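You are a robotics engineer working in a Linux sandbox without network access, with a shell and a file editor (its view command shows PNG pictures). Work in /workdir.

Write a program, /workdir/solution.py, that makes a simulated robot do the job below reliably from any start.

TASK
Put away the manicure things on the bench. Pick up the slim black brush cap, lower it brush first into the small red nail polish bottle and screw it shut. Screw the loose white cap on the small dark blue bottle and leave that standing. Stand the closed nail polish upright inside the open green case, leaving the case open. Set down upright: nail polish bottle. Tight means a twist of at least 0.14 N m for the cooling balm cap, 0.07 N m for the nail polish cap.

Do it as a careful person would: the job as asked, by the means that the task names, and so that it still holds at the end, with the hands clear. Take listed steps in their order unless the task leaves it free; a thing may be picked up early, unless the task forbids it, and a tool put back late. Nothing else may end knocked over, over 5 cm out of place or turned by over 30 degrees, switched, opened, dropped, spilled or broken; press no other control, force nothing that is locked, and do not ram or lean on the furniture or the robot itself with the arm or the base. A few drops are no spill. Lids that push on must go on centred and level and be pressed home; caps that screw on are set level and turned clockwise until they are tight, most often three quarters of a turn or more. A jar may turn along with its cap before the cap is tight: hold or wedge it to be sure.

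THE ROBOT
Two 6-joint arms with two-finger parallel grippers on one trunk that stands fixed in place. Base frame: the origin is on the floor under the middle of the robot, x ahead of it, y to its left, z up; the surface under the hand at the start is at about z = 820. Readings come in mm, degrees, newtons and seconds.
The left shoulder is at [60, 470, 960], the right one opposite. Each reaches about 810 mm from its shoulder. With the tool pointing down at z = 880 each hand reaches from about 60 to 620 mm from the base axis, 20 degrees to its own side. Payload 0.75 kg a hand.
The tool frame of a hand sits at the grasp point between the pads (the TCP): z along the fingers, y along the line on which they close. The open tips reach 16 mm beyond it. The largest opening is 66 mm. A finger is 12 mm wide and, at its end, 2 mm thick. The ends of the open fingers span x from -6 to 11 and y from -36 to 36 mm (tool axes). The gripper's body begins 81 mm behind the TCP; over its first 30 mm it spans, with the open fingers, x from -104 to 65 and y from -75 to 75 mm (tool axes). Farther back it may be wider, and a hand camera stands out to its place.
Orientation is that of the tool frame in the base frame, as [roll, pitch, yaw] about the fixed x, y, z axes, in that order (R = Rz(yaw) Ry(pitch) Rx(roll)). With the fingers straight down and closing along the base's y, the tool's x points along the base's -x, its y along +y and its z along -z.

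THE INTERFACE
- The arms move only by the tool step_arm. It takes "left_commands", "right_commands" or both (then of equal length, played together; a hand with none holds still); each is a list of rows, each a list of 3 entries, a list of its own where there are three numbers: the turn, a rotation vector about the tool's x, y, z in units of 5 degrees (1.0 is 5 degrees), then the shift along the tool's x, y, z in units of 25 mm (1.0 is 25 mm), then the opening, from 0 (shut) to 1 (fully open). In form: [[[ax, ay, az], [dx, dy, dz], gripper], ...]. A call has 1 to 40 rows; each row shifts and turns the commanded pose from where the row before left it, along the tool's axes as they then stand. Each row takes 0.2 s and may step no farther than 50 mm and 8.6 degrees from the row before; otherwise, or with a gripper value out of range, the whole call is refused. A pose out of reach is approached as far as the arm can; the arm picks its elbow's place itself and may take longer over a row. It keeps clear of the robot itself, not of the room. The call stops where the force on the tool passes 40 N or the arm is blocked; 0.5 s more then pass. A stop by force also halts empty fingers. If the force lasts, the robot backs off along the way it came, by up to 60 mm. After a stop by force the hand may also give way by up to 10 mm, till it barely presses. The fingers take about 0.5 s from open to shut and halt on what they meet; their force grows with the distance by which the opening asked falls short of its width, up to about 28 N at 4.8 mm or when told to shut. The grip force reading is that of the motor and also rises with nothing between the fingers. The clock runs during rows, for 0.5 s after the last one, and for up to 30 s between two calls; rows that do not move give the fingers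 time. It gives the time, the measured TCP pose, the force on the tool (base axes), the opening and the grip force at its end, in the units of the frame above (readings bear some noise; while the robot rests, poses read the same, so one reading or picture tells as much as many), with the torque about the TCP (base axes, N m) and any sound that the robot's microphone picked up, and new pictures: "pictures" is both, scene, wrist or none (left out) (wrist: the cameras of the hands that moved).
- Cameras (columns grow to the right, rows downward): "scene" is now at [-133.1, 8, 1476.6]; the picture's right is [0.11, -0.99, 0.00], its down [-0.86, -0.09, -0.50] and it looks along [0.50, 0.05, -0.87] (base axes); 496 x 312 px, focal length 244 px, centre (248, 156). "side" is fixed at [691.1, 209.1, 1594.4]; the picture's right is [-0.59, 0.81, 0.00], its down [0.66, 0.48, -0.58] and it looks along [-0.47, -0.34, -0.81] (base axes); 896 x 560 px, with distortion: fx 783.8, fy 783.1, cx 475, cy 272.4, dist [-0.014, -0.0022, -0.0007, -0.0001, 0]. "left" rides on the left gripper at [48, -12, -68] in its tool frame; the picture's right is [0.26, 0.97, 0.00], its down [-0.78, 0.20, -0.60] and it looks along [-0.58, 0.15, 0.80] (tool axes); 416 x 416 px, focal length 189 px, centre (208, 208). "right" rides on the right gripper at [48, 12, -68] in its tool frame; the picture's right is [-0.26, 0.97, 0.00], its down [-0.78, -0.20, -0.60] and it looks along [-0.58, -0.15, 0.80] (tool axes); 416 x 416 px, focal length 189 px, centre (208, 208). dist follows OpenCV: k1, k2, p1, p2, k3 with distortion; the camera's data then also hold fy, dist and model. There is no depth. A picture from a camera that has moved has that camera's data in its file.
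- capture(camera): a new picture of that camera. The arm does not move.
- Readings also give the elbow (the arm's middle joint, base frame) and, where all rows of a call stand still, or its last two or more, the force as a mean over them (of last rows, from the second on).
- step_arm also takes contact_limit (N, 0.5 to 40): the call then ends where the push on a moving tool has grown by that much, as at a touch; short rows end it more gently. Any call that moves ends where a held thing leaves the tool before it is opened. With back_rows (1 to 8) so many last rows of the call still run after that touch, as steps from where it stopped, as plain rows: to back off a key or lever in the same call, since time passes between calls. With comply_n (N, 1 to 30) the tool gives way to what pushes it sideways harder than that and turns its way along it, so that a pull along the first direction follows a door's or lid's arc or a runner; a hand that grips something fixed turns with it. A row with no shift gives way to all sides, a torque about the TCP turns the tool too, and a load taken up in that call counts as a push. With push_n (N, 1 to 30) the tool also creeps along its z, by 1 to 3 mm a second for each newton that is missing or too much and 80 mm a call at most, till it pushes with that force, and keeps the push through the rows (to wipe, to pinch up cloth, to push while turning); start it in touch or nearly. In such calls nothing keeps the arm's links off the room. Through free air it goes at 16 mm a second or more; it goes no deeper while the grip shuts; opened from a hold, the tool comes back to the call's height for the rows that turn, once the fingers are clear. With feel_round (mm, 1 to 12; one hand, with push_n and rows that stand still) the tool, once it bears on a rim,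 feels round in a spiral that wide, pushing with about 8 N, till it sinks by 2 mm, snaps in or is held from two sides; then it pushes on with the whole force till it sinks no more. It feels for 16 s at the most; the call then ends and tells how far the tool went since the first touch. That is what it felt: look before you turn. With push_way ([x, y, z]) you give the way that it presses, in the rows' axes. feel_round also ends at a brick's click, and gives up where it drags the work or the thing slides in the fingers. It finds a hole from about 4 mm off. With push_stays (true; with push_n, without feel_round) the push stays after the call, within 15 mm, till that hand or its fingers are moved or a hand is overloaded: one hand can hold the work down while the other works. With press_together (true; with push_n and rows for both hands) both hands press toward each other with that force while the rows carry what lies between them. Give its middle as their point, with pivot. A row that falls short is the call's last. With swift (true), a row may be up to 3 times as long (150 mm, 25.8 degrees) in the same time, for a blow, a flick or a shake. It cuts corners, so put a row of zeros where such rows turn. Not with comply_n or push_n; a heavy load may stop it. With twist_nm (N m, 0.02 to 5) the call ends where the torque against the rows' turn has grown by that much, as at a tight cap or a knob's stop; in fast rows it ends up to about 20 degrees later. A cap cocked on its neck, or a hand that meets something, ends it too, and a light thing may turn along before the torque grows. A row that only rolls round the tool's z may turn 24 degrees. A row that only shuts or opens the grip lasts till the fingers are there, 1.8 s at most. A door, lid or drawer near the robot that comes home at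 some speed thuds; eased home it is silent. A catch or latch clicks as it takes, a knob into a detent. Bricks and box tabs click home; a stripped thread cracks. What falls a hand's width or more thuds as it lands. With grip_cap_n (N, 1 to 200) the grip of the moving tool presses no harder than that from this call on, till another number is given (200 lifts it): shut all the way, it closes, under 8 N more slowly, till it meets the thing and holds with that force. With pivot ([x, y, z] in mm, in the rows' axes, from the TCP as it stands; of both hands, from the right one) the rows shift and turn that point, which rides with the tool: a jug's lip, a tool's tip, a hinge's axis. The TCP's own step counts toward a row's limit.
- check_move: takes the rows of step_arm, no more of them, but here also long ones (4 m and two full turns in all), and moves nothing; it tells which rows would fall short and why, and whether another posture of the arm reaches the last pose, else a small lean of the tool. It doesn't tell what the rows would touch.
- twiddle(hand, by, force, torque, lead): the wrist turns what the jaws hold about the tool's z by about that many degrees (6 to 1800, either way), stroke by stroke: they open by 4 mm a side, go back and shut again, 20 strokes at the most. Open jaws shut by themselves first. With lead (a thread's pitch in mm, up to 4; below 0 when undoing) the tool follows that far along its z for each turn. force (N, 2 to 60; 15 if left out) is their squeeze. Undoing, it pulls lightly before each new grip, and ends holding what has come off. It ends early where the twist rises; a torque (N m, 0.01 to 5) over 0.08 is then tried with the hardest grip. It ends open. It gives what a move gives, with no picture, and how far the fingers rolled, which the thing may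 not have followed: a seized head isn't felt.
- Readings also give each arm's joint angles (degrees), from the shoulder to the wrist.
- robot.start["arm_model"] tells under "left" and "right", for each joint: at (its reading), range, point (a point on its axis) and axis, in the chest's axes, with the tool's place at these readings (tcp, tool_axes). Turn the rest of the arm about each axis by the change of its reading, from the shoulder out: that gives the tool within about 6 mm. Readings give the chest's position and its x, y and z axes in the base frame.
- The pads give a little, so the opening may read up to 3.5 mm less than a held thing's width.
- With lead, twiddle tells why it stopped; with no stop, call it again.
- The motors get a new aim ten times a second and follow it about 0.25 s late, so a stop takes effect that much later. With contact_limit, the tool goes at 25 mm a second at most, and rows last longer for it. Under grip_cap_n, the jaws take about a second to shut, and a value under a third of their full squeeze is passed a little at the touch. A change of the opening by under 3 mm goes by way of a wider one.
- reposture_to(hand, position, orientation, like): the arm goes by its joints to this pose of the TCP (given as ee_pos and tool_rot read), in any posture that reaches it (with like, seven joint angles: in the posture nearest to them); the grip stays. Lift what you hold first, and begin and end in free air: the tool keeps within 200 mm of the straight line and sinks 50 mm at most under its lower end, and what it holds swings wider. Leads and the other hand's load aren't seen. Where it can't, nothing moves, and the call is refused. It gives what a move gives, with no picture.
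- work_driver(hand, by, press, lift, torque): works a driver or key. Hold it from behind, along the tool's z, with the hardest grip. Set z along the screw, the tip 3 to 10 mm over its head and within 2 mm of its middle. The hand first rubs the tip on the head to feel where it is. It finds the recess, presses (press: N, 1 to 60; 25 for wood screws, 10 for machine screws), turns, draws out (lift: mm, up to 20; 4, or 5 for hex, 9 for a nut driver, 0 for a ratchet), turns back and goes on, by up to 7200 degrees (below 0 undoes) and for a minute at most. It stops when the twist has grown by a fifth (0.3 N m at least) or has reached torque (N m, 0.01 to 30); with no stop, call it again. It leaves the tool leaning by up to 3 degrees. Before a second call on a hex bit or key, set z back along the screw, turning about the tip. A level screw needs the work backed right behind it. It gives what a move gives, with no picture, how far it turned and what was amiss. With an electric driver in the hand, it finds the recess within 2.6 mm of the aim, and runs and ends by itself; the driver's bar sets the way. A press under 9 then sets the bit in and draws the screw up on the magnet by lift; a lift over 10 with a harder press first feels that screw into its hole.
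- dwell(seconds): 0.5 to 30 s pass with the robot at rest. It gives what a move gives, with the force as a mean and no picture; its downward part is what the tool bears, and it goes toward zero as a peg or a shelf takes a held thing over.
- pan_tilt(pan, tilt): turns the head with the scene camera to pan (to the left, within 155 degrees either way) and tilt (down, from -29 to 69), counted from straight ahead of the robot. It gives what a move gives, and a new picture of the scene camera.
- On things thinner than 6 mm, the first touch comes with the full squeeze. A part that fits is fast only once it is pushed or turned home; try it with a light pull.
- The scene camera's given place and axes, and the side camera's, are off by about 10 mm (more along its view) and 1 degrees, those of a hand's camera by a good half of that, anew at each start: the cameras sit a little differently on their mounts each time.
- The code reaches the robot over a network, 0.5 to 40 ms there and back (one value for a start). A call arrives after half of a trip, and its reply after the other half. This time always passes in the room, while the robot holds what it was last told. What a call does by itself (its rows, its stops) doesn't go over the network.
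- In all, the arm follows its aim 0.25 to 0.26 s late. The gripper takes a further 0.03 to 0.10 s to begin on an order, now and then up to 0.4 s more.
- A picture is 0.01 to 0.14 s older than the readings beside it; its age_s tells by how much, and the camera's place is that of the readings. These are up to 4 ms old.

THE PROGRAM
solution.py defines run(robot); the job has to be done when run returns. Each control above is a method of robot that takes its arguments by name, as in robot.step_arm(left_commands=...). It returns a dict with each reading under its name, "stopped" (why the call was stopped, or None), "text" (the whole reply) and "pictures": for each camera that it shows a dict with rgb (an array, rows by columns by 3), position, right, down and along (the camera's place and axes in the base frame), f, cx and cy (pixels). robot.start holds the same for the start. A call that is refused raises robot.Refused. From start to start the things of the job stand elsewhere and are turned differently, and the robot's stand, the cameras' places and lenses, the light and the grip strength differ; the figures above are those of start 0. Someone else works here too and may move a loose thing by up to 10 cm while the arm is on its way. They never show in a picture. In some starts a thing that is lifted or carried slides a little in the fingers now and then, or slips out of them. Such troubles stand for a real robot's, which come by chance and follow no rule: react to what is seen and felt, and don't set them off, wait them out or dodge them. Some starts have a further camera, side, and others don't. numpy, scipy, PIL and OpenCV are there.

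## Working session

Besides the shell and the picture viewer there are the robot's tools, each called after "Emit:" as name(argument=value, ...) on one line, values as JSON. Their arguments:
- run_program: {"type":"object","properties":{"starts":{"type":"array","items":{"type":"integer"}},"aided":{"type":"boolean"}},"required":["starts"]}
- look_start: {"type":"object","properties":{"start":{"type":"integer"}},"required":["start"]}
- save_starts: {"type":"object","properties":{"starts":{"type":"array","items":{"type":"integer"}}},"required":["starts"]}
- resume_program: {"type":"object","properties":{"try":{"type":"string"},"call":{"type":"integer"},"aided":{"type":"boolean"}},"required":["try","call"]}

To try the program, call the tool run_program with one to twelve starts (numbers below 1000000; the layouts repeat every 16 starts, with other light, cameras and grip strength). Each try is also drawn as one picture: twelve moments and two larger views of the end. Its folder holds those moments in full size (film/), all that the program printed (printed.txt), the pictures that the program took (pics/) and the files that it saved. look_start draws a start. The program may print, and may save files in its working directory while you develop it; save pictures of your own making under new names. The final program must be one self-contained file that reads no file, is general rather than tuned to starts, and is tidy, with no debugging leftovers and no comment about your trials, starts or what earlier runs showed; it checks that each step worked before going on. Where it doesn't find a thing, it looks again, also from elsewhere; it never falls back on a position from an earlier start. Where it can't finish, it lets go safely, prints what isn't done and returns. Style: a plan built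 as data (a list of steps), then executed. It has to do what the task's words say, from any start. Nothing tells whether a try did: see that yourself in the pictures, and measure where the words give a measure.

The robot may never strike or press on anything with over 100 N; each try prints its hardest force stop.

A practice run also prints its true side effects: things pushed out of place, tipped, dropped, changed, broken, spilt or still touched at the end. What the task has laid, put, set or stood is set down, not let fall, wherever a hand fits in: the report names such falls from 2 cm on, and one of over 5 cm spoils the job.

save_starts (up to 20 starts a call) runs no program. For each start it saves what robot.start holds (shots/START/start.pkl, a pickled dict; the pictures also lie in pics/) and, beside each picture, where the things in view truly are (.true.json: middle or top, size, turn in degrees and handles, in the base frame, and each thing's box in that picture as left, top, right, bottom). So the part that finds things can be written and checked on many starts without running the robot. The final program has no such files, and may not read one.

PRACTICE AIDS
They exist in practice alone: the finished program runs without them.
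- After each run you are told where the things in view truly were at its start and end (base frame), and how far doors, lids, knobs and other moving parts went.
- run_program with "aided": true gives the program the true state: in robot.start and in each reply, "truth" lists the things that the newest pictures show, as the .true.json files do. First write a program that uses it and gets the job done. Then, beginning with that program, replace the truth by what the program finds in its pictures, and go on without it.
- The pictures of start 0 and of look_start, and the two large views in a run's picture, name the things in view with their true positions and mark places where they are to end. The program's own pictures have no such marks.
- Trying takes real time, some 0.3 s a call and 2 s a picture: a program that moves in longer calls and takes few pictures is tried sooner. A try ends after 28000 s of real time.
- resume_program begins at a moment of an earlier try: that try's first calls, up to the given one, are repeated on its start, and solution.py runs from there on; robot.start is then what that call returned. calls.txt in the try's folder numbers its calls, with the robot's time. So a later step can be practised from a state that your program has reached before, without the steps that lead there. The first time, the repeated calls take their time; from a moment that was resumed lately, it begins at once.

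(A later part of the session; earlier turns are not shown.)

```bash
cd /workdir; cat src/h_hands.py src/b_robot.py
```

```text
# ------------------------------------------------------------ the hands' skills

STANDOFF = 60.0  # how far back along the fingers a hand looks before it goes in
LIFT = 28.0
OPENING = 18.0  # how much wider than a thing the fingers open
LEANS = (0, 12, -12, 24, -24, 36, -36, 48, -48)
CROSSWISE = (90, -90, 102, -102, 114, -114)
SLANTING = (78, -78, 66, -66, 54, -54)

# An arm, where it takes a thing, and the tool's pose in the thing's frame.
Grasp = collections.namedtuple("Grasp", "arm grip tool")


def grasp_pose(grip, around, lean, depth=PAD):
    """The tool's pose on a thing: turned around its axis, leaning from it, the axis so deep in the fingers."""
    R = yaw(around) @ turn([0, lean, 0]) @ DOWN
    return Pose(UP * grip.height - depth * R[:, 2], R)


def standing(place, cost=0.0):
    """Goals for a thing that is to stand at a place, turned any way."""
    return [(cost, Pose(place, yaw(angle))) for angle in range(0, 360, 15)]


def straightened(pose, place):
    return Pose(place, swing(pose.R[:, 2], UP) @ pose.R)


class Stop:
    """Costs of a hand's stop at a thing: it comes and goes along its fingers, or lifts the thing."""

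    def __init__(self, arm, grip, space, lift=LIFT, unwound=False):
        self.arm, self.space, self.lift, self.unwound = arm, space, lift, unwound
        self.body = Body(grip.width + OPENING)

    def poses(self, pose):
        return [pose.shifted(UP * self.lift), pose.backed(STANDOFF), pose]

    def strain(self, pose):
        if pose.R[2, 2] > -0.5 or self.arm.chain.stretch(pose) < 10:
            return BLOCKED
        roll = self.arm.chain.sense * self.arm.joints_for(pose)[5]
        wish = (roll + ROLL_END) / 150 if self.unwound else 0.1 * abs(roll) / ROLL_END
        return max(map(self.arm.strain, self.poses(pose))) + wish

    def risk(self, pose):
        return max(self.space.risk(self.body, at) for at in self.poses(pose) + [pose.backed(STANDOFF / 2)])

    def best(self, goals, tool):
        """The cost of the best of some (cost, pose) goals for a thing so held, and the tool's pose there."""
        return cheapest([(cost + self.strain(goal @ tool), goal @ tool) for cost, goal in goals], self.risk)


class Hands:
    """Moves that carry things about, each of them checked."""

    def __init__(self, rig, world):
        self.rig, self.world = rig, world

    def travel(self, arm, goal, speed=130.0):
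        """Go to a pose by a way that is clear; a load is carried no higher than need be."""
        world, load = self.world, self.world.load(arm)
        space, body = world.space(arm), world.body(arm)
        if space.risk(body, arm.pose) >= BLOCKED:
            self.rig.move({arm: arm.pose.shifted(UP * LIFT) if load else arm.pose.backed(STANDOFF)}, 50)

        def raised(pose, level):
            pose = pose.shifted(UP * max(0, world.z + level - pose(body.points)[:, 2].min()))
            while arm.chain.stretch(pose) < 14 and pose.p[0] > 200:
                pose = pose.shifted(-5 * yaw(arm.heading(pose.p))[:, 0])
            return pose

        def way(level):
            aims, last = [], arm.pose
            for stop in (raised(last, level), raised(goal, level), goal):
                if norm(stop.p - last.p) + norm(turn_of(stop.R.T @ last.R)) > 3:
                    aims += arm.path_to(arm.joints_for(stop), speed, aims[-1] if aims else None)
                    aims, last = aims + aims[-1:], stop
            return aims or [arm.aim]

        def risk(aims):
            risks = [space.risk(body, arm.tool_at(q), comfort=24) for q in aims]
            return max(risks) + 0.1 * sum(risks)

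        liked = 120 if not load and norm((goal.p - arm.pose.p)[:2]) > 50 else 0
        ways = [(abs(level - liked) / 200, way(level)) for level in (0, 30, 55, 85, 120, 160, 200)]
        self.rig.play({arm: cheapest(ways, risk, np.inf)[1]}, 1)

    def park(self, arm):
        """Take a hand out of the other's way; a load stays upright."""
        place = np.array([290, 380 * arm.side, self.world.z + 200])
        if norm(arm.pose.p - place) > 25:
            kept = Pose(place, yaw(arm.heading(place) - arm.heading(arm.pose.p)) @ arm.pose.R)
            self.travel(arm, kept if self.world.load(arm) else arm.facing(place, 10), 160)

    def plan_pick(self, thing, goals, lift=LIFT, grips=None, leans=LEANS, lean_cost=0.6, unwound=False):
        """The best grasp from which a thing can reach one of its goals, and its cost."""
        space, options = self.world.space(without=[thing]), []
        itself = Space(-np.inf, [[0, 0]], [thing.pose(thing.shape.points)])
        free = [arm for arm in self.rig.arms if not self.world.load(arm)]
        depths = (PAD,) if thing.upright else (PAD, PAD + 5)
        for arm, grip, lean, depth in itertools.product(free, grips or thing.grips, leans, depths):
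            here = Stop(arm, grip, space, unwound=unwound and not goals)
            arounds = range(0, 360, 90 if grip.square and thing.upright else 15)
            tools = [grasp_pose(grip, around, lean, depth) for around in arounds]
            strains = [here.strain(thing.pose @ tool) for tool in tools]
            if min(strains) >= BLOCKED or itself.risk(here.body, thing.pose @ tools[0]) >= BLOCKED:
                continue
            cost = lean_cost * abs(abs(lean) - leans[0]) / 48 + (depth - PAD) / 5
            cost += Stop(arm, grip, space, lift, unwound).best(goals, tools[0])[0] if goals else 0
            options += [(cost + strain, (here, Grasp(arm, grip, tool))) for strain, tool in zip(strains, tools)]
        cost, option = cheapest(options, lambda option: option[0].risk(thing.pose @ option[1].tool))
        return cost, option and option[1]

    def close_on(self, thing, grasp):
        """From the standoff, go in to a thing and grip it."""
        arm, goal = grasp.arm, thing.pose @ grasp.tool
        self.rig.settle(arm, goal.backed(STANDOFF), 3, 8, tries=3)
        self.rig.settle(arm, goal.backed(9), 1.5, 3, speed=70, tries=4)
        self.rig.settle(arm, goal)
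        self.rig.set_grip(arm, 0)
        if not -4.5 < arm.width - grasp.grip.width < 3.5:
            self.rig.set_grip(arm, grasp.grip.width + OPENING)
            self.rig.move({arm: goal.backed(STANDOFF)}, 60)
            thing.lost = not thing.arm
            raise Trouble(f"the fingers missed the {thing.name}")

    def take(self, thing, grasp):
        """Grip a resting thing."""
        if not grasp:
            raise Trouble(f"no hand can get at the {thing.name}")
        arm = grasp.arm
        self.park(self.rig.other(arm))
        arm.grip = grasp.grip.width + OPENING
        self.travel(arm, (thing.pose @ grasp.tool).backed(STANDOFF))
        for _ in range(3):
            if self.world.confirm(thing, [self.world.look(arm)]) < 2.5:
                break
            self.rig.move({arm: (thing.pose @ grasp.tool).backed(STANDOFF)}, 50)
        self.close_on(thing, grasp)
        aside = arm.pose.inverse()(thing.pose(UP * grasp.grip.height))[1]
        thing.hand_to(arm, thing.pose.shifted(-aside * arm.pose.R[:, 1]), grasp.grip)

    def lift(self, thing, height=LIFT):
        arm = thing.arm
        self.rig.settle(arm, arm.pose.shifted(UP * height), 9, 5, tries=3)
        if not arm.holds(thing.held_at):
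            raise Trouble(f"the {thing.name} did not stay in the fingers")

    def carry(self, thing, goals, lift=LIFT, unwound=False):
        """Bring a held thing over the best of its goals; gives that place."""
        arm = thing.arm
        self.park(self.rig.other(arm))
        stop = Stop(arm, thing.held_at, self.world.space(without=[thing]), lift, unwound)
        pose = stop.best(goals, thing.in_hand.inverse())[1]
        if not pose:
            raise Trouble(f"the hand can't bring the {thing.name} to its place")
        self.travel(arm, pose.shifted(UP * lift), 100)
        return pose(thing.in_hand.p)

    def hold_at(self, thing, place, within, height, askew=3.0, tries=9):
        """Hold a thing with its foot at a place, and upright if it leans by more than askew."""
        arm = thing.arm
        pose = straightened(thing.pose, place) @ thing.in_hand.inverse()
        if angle_between(thing.pose.R[:, 2], UP) < askew or not arm.reaches(pose):
            pose = arm.pose.shifted(place - thing.pose.p)
        self.rig.settle(arm, pose, within, height, thing.in_hand.p, 40, tries)

    def sink(self, thing, place):
        """Bring a thing down to just over a place. In small steps no joint turns back, so it keeps to its line."""
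        for _ in range(12):
            off = place - thing.pose.p
            if off[2] > -4.5 and norm(off[:2]) < 0.6:
                return
            rise = 9 if off[2] > -2.5 else np.clip(off[2] + 2.5, min(-3, off[2] / 2), -1)
            self.rig.shift(thing.arm, np.r_[off[:2], rise], thing.in_hand.p, speed=20)

    def lower(self, thing, place):
        """Lower a thing in small steps until something bears it; tells whether its foot is then at the place."""
        self.hold_at(thing, place + UP * 6, 1.5, 2.5, askew=5, tries=5)
        stalls = 0
        for _ in range(16):
            before = thing.pose.p
            self.rig.shift(thing.arm, np.r_[(place - before)[:2], -3.5 * (1 + stalls)], speed=20)
            stalls = (stalls + 1) * (before[2] - thing.pose.p[2] < 1.5)
            if stalls > (thing.pose.p[2] > place[2] + 2):
                break
        self.rig.shift(thing.arm, np.zeros(3))
        return abs(thing.pose.p[2] - place[2]) < 5

    def release(self, thing, z):
        """Let go of a thing that stands on the level z, draw back and see that it stays."""
        arm = thing.arm
        thing.hand_to(None, straightened(thing.pose, np.r_[thing.pose.p[:2], z]))
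        self.rig.set_grip(arm, thing.held_at.width + OPENING)
        self.rig.move({arm: arm.pose.backed(STANDOFF)}, 60)
        self.world.confirm(thing, [self.world.look(arm)])

    def bring(self, thing, goals, lift=LIFT, into=None):
        """Pick a thing up, unless it is held, and stand it at one of its goals, which may lie in another thing."""
        if not thing.arm:
            self.take(thing, self.plan_pick(thing, goals, lift)[1])
            self.lift(thing)
        place = self.carry(thing, goals, lift)
        views = [self.world.look(thing.arm)]
        self.world.confirm_held(thing, views)
        if into:
            place = into.pose.inverse()(place)
            self.world.confirm(into, views)
            place = into.pose(place)
        self.lower(thing, place)
        self.release(thing, place[2])

    def plan_meeting(self, thing, grip, tools, turning):
        """Where a hand holds a thing out to the other, and the best of some tool poses on it for that one."""
        arm, other = thing.arm, self.rig.other(thing.arm)
        own, theirs = Body(thing.held_at.width + OPENING), Body(grip.width + OPENING)
        space, options = self.world.space(without=[thing]), []
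        palm = cKDTree(thing.in_hand.inverse()(PALM))
        tools = [tool for tool in tools if palm.query(tool(theirs.points))[0].min() > 10]
        for tilt, roll, tool in itertools.product((45,) if turning else (45, 62), range(0, 360, 15), tools):
            R = turn([-tilt * arm.side, 0, 0]) @ DOWN @ yaw(roll)
            askew = angle_between(R @ thing.in_hand.R @ tool.R[:, 2], [0, arm.side, -1])
            if askew > (10 if turning else 30):
                continue
            for x, y, height in itertools.product((320, 360), (0, -50, 50), (75, 110, 145, 180)):
                pose = Pose([x, y, self.world.z + height] - R @ thing.in_hand(UP * grip.height), R)
                wound = turning * (arm.chain.sense * arm.joints_for(pose)[5] + 180)
                cost = (height + wound + askew) / 150 + arm.strain(pose) + other.strain(pose @ thing.in_hand @ tool)
                options.append((cost, (pose, tool)))

        def risk(option):
            pose, taking = option[0], option[0] @ thing.in_hand @ option[1]
            poses = [pose @ Pose(R=yaw(roll)) for roll in range(0, 360, 45)] if turning else [pose]
            return max([space.risk(own, at, 24) for at in poses]
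                       + [space.risk(theirs, taking.backed(back), 24) for back in (0, STANDOFF)])

        option = cheapest(options, risk)[1]
        if not option:
            raise Trouble("there is no room for the hands to meet")
        return option

    def meet(self, thing, grip, tools, turning=False):
        """Hold a thing out to the other hand, which grips it too."""
        arm, other = thing.arm, self.rig.other(thing.arm)
        meeting, tool = self.plan_meeting(thing, grip, tools, turning)
        self.park(other)
        self.travel(arm, meeting, 100)
        other.grip = grip.width + OPENING
        self.travel(other, (thing.pose @ tool).backed(STANDOFF))
        self.world.confirm_held(thing, [self.world.look(arm), self.world.look(other)])
        self.close_on(thing, Grasp(other, grip, tool))
        thing.hand_to(other, grip=grip)

    def draw_back(self, arm):
        """Open a hand and draw it back along its fingers."""
        self.rig.set_grip(arm, arm.width + OPENING)
        self.rig.move({arm: arm.pose.backed(STANDOFF)}, 70)

    def hand_over(self, thing):
        """Pass a thing that is held crosswise to the other hand, which takes it from its top."""
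        arm, grip = thing.arm, max(thing.grips + thing.shared, key=lambda grip: grip.height)
        around = bearing(thing.in_hand.R[1])
        self.meet(thing, grip, [grasp_pose(grip, around + half, 0) for half in (0, 180)])
        self.draw_back(arm)

    def let_go(self, arm):
        """Lower what a hand holds to the bench, wherever it is, and open the fingers."""
        thing = self.world.load(arm)
        drop = thing.pose(thing.shape.points)[:, 2].min() - self.world.z
        with contextlib.suppress(Trouble):
            self.rig.settle(arm, arm.pose.shifted(-UP * drop), 5, 2, speed=25, tries=4)
        thing.hand_to(None)
        self.draw_back(arm)

    def watch(self, arm, point, subjects=()):
        """Bring a free hand to where its camera sees a point from the side, clear of a hand that turns over it."""
        world, body, options = self.world, Body(FULL_OPEN), []
        turning = sweep(CIRCLE, (75, 110), (112, 140), (112, 240)) + [*point[:2], world.z]
        space, between = world.space(arm, more=[turning]), world.space(without=subjects).solids
        for lean, swerve, away, height in itertools.product((45, 28), (0, 22, -22, 44, -44), (140, 175, 210),
                                                            (70, 105, 140)):
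            place = point[:2] - away * yaw(arm.heading(point) + swerve)[:2, 0]
            pose = Pose([*place, world.z + height], arm.facing(point, lean, swerve=swerve).R)
            options.append((away / 100 + height / 100 + arm.strain(pose), pose))

        def further(pose):
            line = subdivide([pose(arm.eye().p), point], 8)
            return space.risk(body, pose, comfort=24) + 3 * (between.query(line)[0].min() < 22)

        pose = cheapest(options, further)[1]
        if pose:
            arm.grip = FULL_OPEN
            self.travel(arm, pose, 160)
        return bool(pose)


# ----------------------------------------------------------------- the robot

FULL_OPEN = 66.0
BLOCKED = 10.0  # the cost from which a pose or a way counts as impossible
ROLL_END = 166.0
JOINT_LAG = np.array([0.09, 0.72, 0.29, 0.08, 0.18, 0.15])  # degrees lost to friction
JOINT_FINE = np.array([0.06, 0.06, 0.1, 0.04, 0.04, 0.4])  # degrees not worth a move


class Arm:
    """One arm with its calibration: joint offsets, sag and the hand camera's mount."""

    def __init__(self, hand, start):
        self.hand = hand
        self.side = 1.0 if hand == "left" else -1.0
        self.chain = Chain(start["arm_model"][hand], np.round(start["chest position"]))
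        self.errors = np.zeros(len(CALIBRATION_SPREAD))
        self.read(start)
        self.slack = np.zeros(6)
        self.grip = self.width
        picture = start["pictures"][hand]
        axes = np.c_[picture["right"], picture["down"], picture["along"]]
        camera = Pose(picture["position"], Rotation.from_matrix(axes).as_matrix())
        self.mount = self.chain.forward(self.q).inverse() @ camera

    def read(self, reply):
        axes = Rotation.from_euler("xyz", reply[self.hand + "_tool_rot"], degrees=True)
        self.q = self.chain.inverse(Pose(reply[self.hand + "_ee_pos"], axes.as_matrix()))
        self.width = reply[self.hand + "_width"]
        self.force = np.array(reply.get(self.hand + "_mean force", reply[self.hand + "_force"]))
        self.moment = np.array(reply[self.hand + "_moment"])

    def offsets(self, q, errors=None):
        """What has to be added to the read joint angles q to get the true ones."""
        e = self.errors if errors is None else errors
        fore, hand = np.sin(np.radians([q[1] + q[2], q[1] + q[2] + q[4]]))
        bracket = np.radians(q[5])
        sag = [0, e[12] * np.sin(np.radians(q[1])), e[13] * (fore - 1),
               e[14] * np.sin(bracket), e[15] * hand + e[16] * np.cos(bracket), 0]
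        return e[:6] + sag

    def tool_at(self, q, errors=None):
        return self.chain.forward(q + self.offsets(q, errors))

    def eye(self, errors=None):
        """The camera's pose in the tool frame."""
        e = self.errors if errors is None else errors
        return Pose(self.mount.p + e[6:9], turn(e[9:12]) @ self.mount.R)

    @property
    def pose(self):
        return self.tool_at(self.q)

    @property
    def aim(self):
        """The joint angles that the motors are pulling toward."""
        return self.q + self.slack

    @property
    def roll(self):
        """How far the last joint has turned clockwise."""
        return self.chain.sense * self.q[5]

    @property
    def torque(self):
        """The last motor's clockwise torque, friction included."""
        return -self.moment @ self.chain.forward(self.q).R[:, 2]

    def holds(self, grip):
        return self.grip == 0 and self.width > 0.45 * grip.width

    def joints_for(self, pose):
        """The joint readings at which the tool truly has this pose."""
        q = self.chain.inverse(pose)
        q = q - self.offsets(q - self.errors[:6])
        q[5] = wrap(q[5])
        return q

    def strain(self, pose):
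        """How awkward a pose is for the arm: near 0 if easy, BLOCKED or more if out of reach."""
        spare = self.chain.stretch(pose)
        if not 10 < spare < 400:
            return BLOCKED
        q = self.joints_for(pose)
        low, high = self.chain.limits.T
        if q[4] < 16 or abs(q[3]) > 75 or np.any((q < low + 4) | (q > high - 4)):
            return BLOCKED
        return (max(0, 35 - spare) / 25) ** 2 + 0.4 * (q[3] / 60) ** 2 + (max(0, 35 - q[4]) / 25) ** 2

    def reaches(self, pose):
        return self.strain(pose) < BLOCKED

    def heading(self, place):
        return bearing(np.asarray(place)[:2] - self.chain.shoulder[:2])

    def facing(self, place, lean=0.0, roll=0.0, swerve=0.0):
        """A pose at a place, fingers down, leaning away from the shoulder and rolled clockwise."""
        return Pose(place, yaw(self.heading(place) + swerve) @ turn([0, -lean, 0]) @ DOWN @ yaw(roll))

    def path(self, q, speed, start=None):
        """Joint aims along a straight line from the present aim to q, one for each row."""
        start = self.aim if start is None else start
        plain = np.array([1, 1, 1, 1, 1, 0])
        a, b = self.chain.forward(start * plain), self.chain.forward(q * plain)
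        swung, rolled = norm(turn_of(a.R.T @ b.R)), abs(q[5] - start[5])
        rows = int(max(norm(b.p - a.p) / (0.2 * speed), (swung + rolled) / 8.0)) + 1
        aims = []
        for part in np.arange(1, rows + 1) / rows:
            roll = self.chain.sense * (start[5] + part * (q[5] - start[5]))
            aims.append(self.chain.inverse(a.toward(b, part) @ Pose(R=yaw(roll))))
        return aims

    def path_to(self, q, speed, start=None):
        """Joint aims that end at the readings q, allowing for each joint's friction."""
        way = q - (self.q if start is None else start)
        kept = self.aim if start is None else q
        return self.path(np.where(abs(way) > JOINT_FINE, q + JOINT_LAG * np.sign(way), kept), speed, start)

    def rows(self, aims):
        """Rows for step_arm that pass through these aims, and the slack that they leave in the joints."""
        rows, last, q = [], self.chain.forward(self.aim), self.q
        for aim in aims:
            pose = self.chain.forward(aim)
            step = last.inverse() @ pose
            rows.append([list(turn_of(step.R) / 5), list(step.p / 25),
                         float(np.clip(self.grip / FULL_OPEN, 0, 1))])
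            last, q = pose, np.clip(q, aim - JOINT_LAG, aim + JOINT_LAG)
        return rows, aims[-1] - q


class Rig:
    """Both arms, moved in true coordinates."""

    def __init__(self, robot):
        self.robot = robot
        self.arms = [Arm(hand, robot.start) for hand in HANDS]

    def other(self, arm):
        return self.arms[arm is self.arms[0]]

    def play(self, paths, rest=0, **options):
        """Play joint aims for one or both arms."""
        length = max(len(aims) for aims in paths.values()) + rest
        paths = {arm: arm.rows(aims + [aims[-1]] * (length - len(aims))) for arm, aims in paths.items()}
        for first in range(0, length, 40):
            commands = {arm.hand + "_commands": rows[first:first + 40] for arm, (rows, _) in paths.items()}
            try:
                reply = self.robot.step_arm(**commands, **options)
            except self.robot.Refused as refusal:
                raise Trouble(f"a move was refused: {refusal}")
            for arm in self.arms:
                arm.read(reply)
            for arm, (_, slack) in paths.items():
                arm.slack = slack * (not reply["stopped"])
            if reply["stopped"]:
                raise Trouble("a move was " + reply["stopped"])

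    def move(self, goals, speed=120.0, rest=1):
        """Move in a straight line to {arm: pose}."""
        self.play({arm: arm.path_to(arm.joints_for(pose), speed) for arm, pose in goals.items()}, rest)

    def shift(self, arm, shift, point=(0, 0, 0), level=False, speed=40.0):
        """Shift a point of the tool without turning the aim; if level, the height is left to itself."""
        aim, goal, step = arm.chain.forward(arm.aim), arm.pose(point) + shift, np.zeros(3)
        for _ in range(25):
            q = arm.chain.inverse(aim.shifted(step))
            reached = arm.tool_at(np.clip(arm.q, q - JOINT_LAG, q + JOINT_LAG))
            step += 0.7 * (goal - reached(point)) * [1, 1, not level]
        self.play({arm: arm.path(arm.chain.inverse(aim.shifted(step)), speed)})

    def settle(self, arm, pose, within=0.6, height=1.2, point=(0, 0, 0), speed=50.0, tries=9):
        """Move until a point of the tool lies so near to where the pose puts it, across and in height."""
        bearing_up = arm.force[2]
        for n in range(tries):
            off, askew = pose(point) - arm.pose(point), norm(turn_of(arm.pose.R.T @ pose.R))
            if norm(off) > 40 or askew > (1.2 if n < 2 else 3.0):
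                self.move({arm: pose}, speed)
            elif norm(off[:2]) > within or abs(off[2]) > height:
                self.shift(arm, off, point, level=abs(off[2]) < height, speed=speed)
            else:
                return
            if arm.force[2] > max(bearing_up, 0) + 24:
                self.shift(arm, UP * 6)
                raise Trouble("the hand met something")

    def twist(self, arm, degrees, rest=1, **options):
        """Roll the tool clockwise."""
        rolls = np.linspace(0, degrees, int(degrees / 8) + 2)[1:]
        self.play({arm: [arm.aim + [0, 0, 0, 0, 0, arm.chain.sense * roll] for roll in rolls]}, rest, **options)

    def set_grip(self, arm, width):
        arm.grip = width
        self.play({arm: [arm.aim]}, 3)

    def look(self, arm):
        return View(arm, self.robot.capture(camera=arm.hand)["pictures"][arm.hand])
```

```bash
cd /workdir; cat src/g_world.py src/f_space.py; cat dev/e16.py dev/mk.sh dev/sum.sh dev/show.sh
```

```text
# ------------------------------------------------------ what is on the bench

OPEN, CAPPED, SCREWED, TIGHT = range(4)
SLIDE = 14.0  # how far a carried thing may slide down unnoticed
PAD = 7.0  # how far beyond the TCP the fingers bear on a thing

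# Where the fingers take a thing: the height on its axis, the width there, and whether it has flats.
Grip = collections.namedtuple("Grip", "height width square")

# The hands' places for a look over the whole bench: x, y of the left, y of the right.
SURVEY = [(310, (70, -320)), (310, (200, -200)), (310, (330, -70)), (410, (330, -90)), (410, (90, -300))]


class Thing:
    """One of the job's things. It rests at a pose, or an arm holds it, or it is lost from sight.

    Shared are the heights of a low and a high grip, at which two hands can hold it at once.
    """

    def __init__(self, name, shape, grip=None, shared=()):
        self.name, self.shape, self.grip = name, shape, grip
        self.shared = [grip._replace(height=height) for height in shared]
        self.home = self.rest = self.arm = self.in_hand = self.held_at = None
        self.lost = True

    @property
    def pose(self):
        return self.arm.pose @ self.in_hand if self.arm else self.rest

    @property
    def middle(self):
        return self.pose(self.shape.middle)

    @property
    def upright(self):
        return self.pose.R[2, 2] > 0.95

    @property
    def grips(self):
        return [self.grip]

    @property
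    def held_crosswise(self):
        return bool(self.arm) and self.in_hand.R[2, 2] > -0.5

    def hand_to(self, arm, pose=None, grip=None):
        """Note that an arm holds it from now on, or that none does."""
        self.rest, self.held_at = pose or self.pose, grip or self.held_at
        self.arm, self.in_hand = arm, arm and arm.pose.inverse() @ self.rest


class Bottle(Thing):
    """A bottle, which takes in its cap once that is on. Seats are the heights of the cap's foot, loose and screwed."""

    def __init__(self, name, shape, grip, shared, cap, seats, torque):
        super().__init__(name, shape, grip, shared)
        self.bare, self.cap, self.seats, self.torque = shape, cap, seats, torque
        self.reach_stage(OPEN)

    def reach_stage(self, stage):
        self.stage, self.seat = stage, self.seats[stage >= SCREWED]
        self.shape = self.bare.topped(self.cap.shape, self.seat) if stage > OPEN else self.bare
        self.cap_grip = self.cap.grip._replace(height=self.cap.grip.height + self.seat)

    @property
    def grips(self):
        return [self.grip] + [self.cap_grip] * (self.stage >= SCREWED)

    @property
    def held_by_cap(self):
        return bool(self.arm) and self.held_at.width == self.cap.grip.width

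    def leave_cap(self):
        """Note that the hand holds only the cap, and that the bottle has to be looked for."""
        self.cap.hand_to(self.arm, self.pose @ Pose(UP * self.seat), self.cap.grip)
        self.hand_to(None)
        self.reach_stage(OPEN)
        self.lost = True


class World:
    """What is known about the bench and the things on it."""

    def __init__(self, rig):
        self.rig = rig
        brush = Thing("brush cap", BRUSH, Grip(45, 14.6, False), (34, 50))
        cap = Thing("white cap", BALM_CAP, Grip(11, 22.9, False), (6, 14))
        self.polish = Bottle("nail polish", POLISH, Grip(16, 26.2, True), (12, 27), brush, (10.0, 8.0), 0.07)
        self.balm = Bottle("blue bottle", BALM, Grip(21, 31.2, False), (16, 31), cap, (56.3, 53.0), 0.14)
        self.case = Thing("green case", CASE)
        self.z, self.clutter, self.surveys = BENCH_ABOUT, None, 0

    @property
    def things(self):
        bottles = [self.polish, self.balm]
        return bottles + [bottle.cap for bottle in bottles if bottle.stage == OPEN] + [self.case]

    @property
    def placed(self):
        return [thing for thing in self.things if thing.pose]

    def load(self, arm):
        return next((thing for thing in self.things if thing.arm is arm), None)

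    def body(self, arm):
        thing = self.load(arm)
        if not thing:
            return Body(max(arm.width, arm.grip))
        points = thing.pose(thing.shape.points[::5])
        return Body(arm.width, arm.pose.inverse()(np.vstack([points, points - UP * SLIDE])))

    def space(self, arm=None, without=(), more=()):
        """The obstacles, less some things; for an arm, with the other hand and less its own load."""
        clouds = [thing.pose(thing.shape.points) for thing in self.placed
                  if thing not in without and not (arm and thing.arm is arm)]
        if arm:
            other = self.rig.other(arm)
            clouds.append(other.pose(Body(other.width).points))
        return Space(self.z, self.clutter, clouds + list(more))

    def look(self, arm):
        other = self.rig.other(arm)
        return self.rig.look(arm).behind([other.pose(finger(FINGER_BODY, side, other.width)) for side in (-1, 1)])

    def survey(self, arms):
        """Look over the bench with some hands, each time from other places."""
        views, tilted = [], turn([0, -20, 0]) @ DOWN
        shift = yaw(137 * self.surveys)[:, 0] * 30 * bool(self.surveys)
        self.surveys += 1
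        for x, y in SURVEY:
            self.rig.move({arm: Pose(shift + [x, y[arm.side < 0], self.z + 210], tilted) for arm in arms}, 170, 2)
            views += [self.rig.look(arm) for arm in arms]
        return views

    def calibrate(self):
        """Fit the arms' errors to pictures from many postures, and find everything in the same pictures."""
        views, close = self.survey(self.rig.arms), []
        for roll, width in ((-100, FULL_OPEN), (0, 45), (100, FULL_OPEN)):
            for arm in self.rig.arms:
                arm.grip = width
            self.rig.move({arm: arm.facing([350, 200 * arm.side, self.z + 160], roll=-arm.side * roll)
                           for arm in self.rig.arms}, 170, 2)
            close += [self.rig.look(arm) for arm in self.rig.arms]
        calibration = Calibration(self.rig.arms)
        for arm in self.rig.arms:
            calibration.find_mount(arm, [view for view in close if view.arm is arm])
        calibration.add(views + close, (28, 4))
        self.z = calibration.z
        views += close
        for _ in range(3):
            if all([self.search(thing, views, SEEN) for thing in self.things if thing.lost]):
                self.clutter = clutter_cells(views, self.z, self.things)
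                return
            views += self.survey(self.rig.arms)
        raise Trouble("not all the things are to be seen")

    def views_of(self, thing, views):
        """The views, with whatever stands before the thing counted as hidden."""
        def nearer(view):
            return [other.pose(points) for other in self.placed for points, _ in other.shape.parts
                    if other is not thing and not other.lost
                    and norm(other.pose(points.mean(0)) - view.camera.p) < norm(thing.middle - view.camera.p)]
        return [view.behind(nearer(view)) for view in views]

    def confirm(self, thing, views):
        """Fit a resting thing anew; it is lost if the views show it neither there nor nearby."""
        was, middle = thing.pose, thing.middle
        angles = (0, 180) if not thing.upright else (0, -30, 30) if thing.shape.period == 90 else (0,)
        starts = [Pose(middle, yaw(angle) @ was.R) @ Pose(-thing.shape.middle) for angle in angles]
        pose, score = best_fit(thing.shape, self.views_of(thing, views), starts, ON_BENCH)
        thing.rest, thing.lost = (was, True) if score < SEEN else (pose, False)
        if score < SURE:
            self.search(thing, views, max(SURE, score + 0.15), 130)
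        if thing.lost or norm(thing.middle - middle) > 12 or thing.pose.R[:, 2] @ was.R[:, 2] < 0.8:
            raise Trouble(f"the {thing.name} is not as it was")
        return norm(thing.middle - middle)

    def confirm_held(self, thing, views):
        """Fit anew how a thing sits in the fingers: as it was gripped, or slid, unless the views show otherwise."""
        tool, views = thing.arm.pose, self.views_of(thing, views)
        way = tool.R[:, 2] if thing.held_crosswise else -thing.pose.R[:, 2]
        room = np.clip(thing.shape.height - thing.in_hand.inverse()(UP * PAD)[2], 1, 36)
        starts = [thing.pose.shifted(way * slide) for slide in np.arange(0, room, 7)]
        pose, score = best_fit(thing.shape, views, starts, [3, 0.7, 5, 1, 5, 3], tool.R, tie=0.1)
        if score < 0.75 * SEEN or not thing.arm.holds(thing.held_at):
            raise Trouble(f"the {thing.name} can't be made out in the fingers")
        moved = pose(thing.shape.middle) - thing.middle
        slide = moved @ way * (abs(moved @ way) > 2.8)
        if abs((moved - slide * way) @ tool.R[:, 2]) < 2.8:
            plain = thing.pose.shifted(way * slide)
            pose = fit_shape(thing.shape, views, plain, [3, 0.7, 0, 1, 5, 3], (7, 4, 2), tool.R)[0]
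            if norm(pose.p - plain.p) < 2.2 and angle_between(pose.R[:, 2], plain.R[:, 2]) < 6:
                aside = fit_shape(thing.shape, views, plain, [3, 0.5, 2, 0, 0, 0], (7, 4, 2), tool.R)[0].p - plain.p
                pose = plain.shifted(tool.R[:, 0] * np.clip(aside @ tool.R[:, 0], -2, 2))
        thing.hand_to(thing.arm, pose)

    def recognise(self, bottle, views):
        """Tell anew whether a resting bottle has its cap on, by whether that cap is to be seen elsewhere."""
        cap = bottle.cap
        pose, score = better(find(cap.shape, views, self.z), find(cap.shape, views, self.z, True))
        if bottle.stage > OPEN and score > SURE and norm((pose(cap.shape.middle) - bottle.middle)[:2]) > 30:
            bottle.reach_stage(OPEN)
            cap.lost = True
        elif bottle.stage == OPEN and cap.lost and score < SEEN:
            if find(bottle.bare.topped(cap.shape, bottle.seat), views, self.z)[1] > SURE:
                bottle.reach_stage(CAPPED)

    def search(self, thing, views, least, within=300):
        """Look for a lost thing in some views, standing or lying; tells whether it was found."""
        near = thing.pose and thing.pose.p
        pose, score = find(thing.shape, views, self.z, False, near, within)
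        if score < SURE and thing.grip:
            pose, score = better((pose, score), find(thing.shape, views, self.z, True, near, within))
        if score >= least:
            thing.rest, thing.lost = pose, False
            if thing.home is None or thing.upright and not thing.held_at:
                thing.home = pose.p
        return score >= least


# ------------------------------------------------------------- keeping clear

LOW_CLUTTER, TALL_CLUTTER = 92.0, 185.0  # other things surely reach the first height and may reach the second


def box(x, y, z, step=12.0):
    """Points on the faces of a box."""
    axes = [np.linspace(low, high, int((high - low) / step) + 2) for low, high in (x, y, z)]
    grid = np.array(list(itertools.product(*axes)))
    return grid[np.any((grid == grid.min(0)) | (grid == grid.max(0)), 1)]


PALM = np.vstack([box((-106, -25), (-30, 30), (-124, -85)), box((-25, 25), (-75, 75), (-111, -81)),
                  box((33, 65), (-30, 30), (-111, -52)), box((-40, 40), (-40, 40), (-220, -111), 20)])
FINGER = np.vstack([subdivide([[tip, y * 2, 15.6], [x * 18, 4.5 + y * 17, -30], [x * 22, 6.5 + y * 35, -81]], 6)
                    for x, tip in ((-1, -1.8), (0, 3.1), (1, 8.1)) for y in (0, 1)])


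class Body:
    """A hand and its load as points in the tool frame, with the gaps they keep to things and to the bench."""

    def __init__(self, width, load=np.zeros((0, 3))):
        fingers = np.vstack([finger(FINGER, side, width) for side in (-1, 1)])
        self.points = np.vstack([PALM, fingers, load])
        self.gaps = np.r_[np.full(len(PALM), 11.0), 4.5 - fingers[:, 2] / 16, np.full(len(load), 4.0)]
        self.floors = np.r_[np.full(len(PALM), 10.0), np.full(len(fingers), 1.0), np.full(len(load), -9.0)]


class Space:
    """What a hand has to keep clear of: the bench, the clutter on it and some clouds of points."""

    def __init__(self, bench, clutter, clouds):
        self.bench, self.clutter, self.solids = bench, cKDTree(clutter), cKDTree(np.vstack(clouds))

    def risk(self, body, pose, comfort=14.0):
        """0 where a body has room, 1 where it barely has, BLOCKED or more where it may touch."""
        points = pose(body.points)
        heights = points[:, 2] - self.bench
        beside = self.clutter.query(points[:, :2], distance_upper_bound=40)[0] - body.gaps
        apart = self.solids.query(points, distance_upper_bound=40)[0] - body.gaps
        room = min(apart.min(), np.min(beside[heights < LOW_CLUTTER], initial=40))
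        depth = max(-room, np.max(body.floors - heights))
        if depth > 0:
            return BLOCKED + depth
        lowest = np.min(heights[beside < 3], initial=TALL_CLUTTER)
        return max(0, 1 - room / comfort) ** 2 + 3 * np.sqrt((TALL_CLUTTER - lowest) / (TALL_CLUTTER - LOW_CLUTTER))

    def room(self, places):
        """How far places on the bench lie from everything else."""
        low = self.solids.data[self.solids.data[:, 2] < self.bench + 110, :2]
        return cKDTree(np.vstack([low, self.clutter.data])).query(np.asarray(places)[..., :2])[0]


def cheapest(options, further, limit=BLOCKED):
    """Of (cost, option) pairs, the one that is cheapest once further(option) is added; or (limit, None)."""
    best = limit, None
    for cost, option in sorted(options, key=lambda pair: pair[0]):
        if cost >= best[0] - 0.03:
            break
        best = min(best, (cost + further(option), option), key=lambda pair: pair[0])
    return best
def experiment(job):
    rig,world,hands=job.rig,job.world,job.hands; bottle=world.balm; cap=bottle.cap; P=G['P']
    mouth=bottle.bare.height; lift=mouth-bottle.seat+SLIDE+8; seats=standing(bottle.pose(UP*bottle.seat))
    hands.take(cap,hands.plan_pick(cap,seats,lift,lean_cost=6,unwound=True)[1]); hands.lift(cap); hands.carry(cap,seats,lift,unwound=True)
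    arm,other=cap.arm,rig.other(cap.arm); world.confirm(bottle,[world.look(arm)])
    eyes=[arm]+[other]*hands.watch(other,bottle.pose(UP*mouth),[bottle,cap])
    def tr(): b,c=P.truth['cooling balm bottle'],P.truth['cooling balm cap']; return 'B%s t%s C-B%s t%s'%(b['centre'],b['tilt'],np.subtract(c['centre'],b['centre']),c['tilt'])
    for nudge,wide in (((2,0,0),3),((-2,0,0),3),((0,2,0),3),((0,-2,0),3),((2,0,0),5),((0,2,0),5),((-2,-2,0),5)):
        views=[world.look(e) for e in eyes]; world.confirm_held(cap,views); world.confirm(bottle,views[:1])
        over=np.r_[(bottle.pose.p+arm.pose.R@nudge)[:2],world.z+mouth]
        hands.hold_at(cap,over+UP*12,3,11,tries=3); hands.sink(cap,over); t=P.last['clock']
        try: rig.play({arm:[arm.aim]},2,push_n=8,feel_round=wide,push_way=list(-arm.chain.forward(arm.aim).R[2]))
        except Trouble as e: print(e)
        txt=[l for l in P.last['text'].split('\n') if 'fe' in l.lower() and 'left_' not in l][:1]
        world.look(other); print(nudge,wide,'%.0fs'%(P.last['clock']-t),'foot',cap.pose.p-bottle.pose.p-UP*mouth,tr(),arm.force,[x[:150] for x in txt])
        rig.twist(arm,-8); rig.settle(arm,arm.pose.shifted(UP*(world.z+mouth+14-cap.pose.p[2])),9,5,tries=3); rig.twist(arm,8); world.look(other); print('   up',tr())
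        if P.truth['cooling balm bottle']['centre'][2]>857: break
PLAN=[('exp',experiment)]
#!/bin/bash
# build a traced development version: mk.sh [attempts] [state] [extra file]
cd /workdir; (cat src/*.py; cat dev/trace.py; echo "ATTEMPTS=${1:-4}"; if [ -n "$2" ]; then echo "STATE='/workdir/runs/$2.pkl'"; else echo "STATE=None"; fi; [ -n "$3" ] && cat $3) > solution.py; python3 -m py_compile solution.py
#!/bin/bash
# sum.sh RUNGLOB: one block per run: turns of the caps, entries, torques, troubles
for d in /workdir/runs/$1; do python3 - $d <<'PY'
import sys,re
L=open(sys.argv[1]+'/log.txt').read().split('\n'); out=[]
for k,(a,b,c) in enumerate((('lower the brush','screw the brush','set the nail polish down'),('put the white','screw the white','leave the blue'))):
    r=[]
    for w in (a,b,c):
        m=[l for l in L if '== ' in l and w in l and 'rel' in l]
        v=m[-1].split('rel')[1].split()[k] if m else '-'
        r.append(None if v=='-' else float(v))
    if None not in r: out.append('turn %d+%d'%((r[1]-r[0])%360,(r[2]-r[1]+30)%360-30))
T=[]
for l in L:
    if '  tight' in l:
        t=list(map(int,l.split(' w')[1].split('[')[0].split()[1:])); T.append('%s n%d T%.0f'%(l.split()[3][0],len(t),sum(t[-6:])/6))
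print(sys.argv[1].split('/')[-1],*out,'|',*T,'| enter',''.join(l.split()[3][0] for l in L if '  enter' in l),'lower',''.join(l.split()[3][0] for l in L if '  lower' in l),'regrip',sum('regrip' in l for l in L),'minfit',min(re.findall(r'fit (\d\.\d\d)','\n'.join(L)) or ['-']),*[l.split(']')[0].split()[0]+']'+l.split(':')[-1][:40] for l in L if 'TROUBLE' in l or 'SOUND' in l or 'STOP' in l])
PY
done
#!/bin/bash
# show.sh RUN [from call] [to call]: log without routine settle lines
awk -F'[][ ]' -v a=${2:-0} -v b=${3:-9999} '$2>=a && $2<=b' /workdir/runs/$1/log.txt | grep -v "${4:-  settle}" | sed -E 's/ [0-9]+s\]/]/; s/  +/ /g; s/\[ /[/g; s/\. /  /g; s/  +/ /g' | cut -c1-170
```

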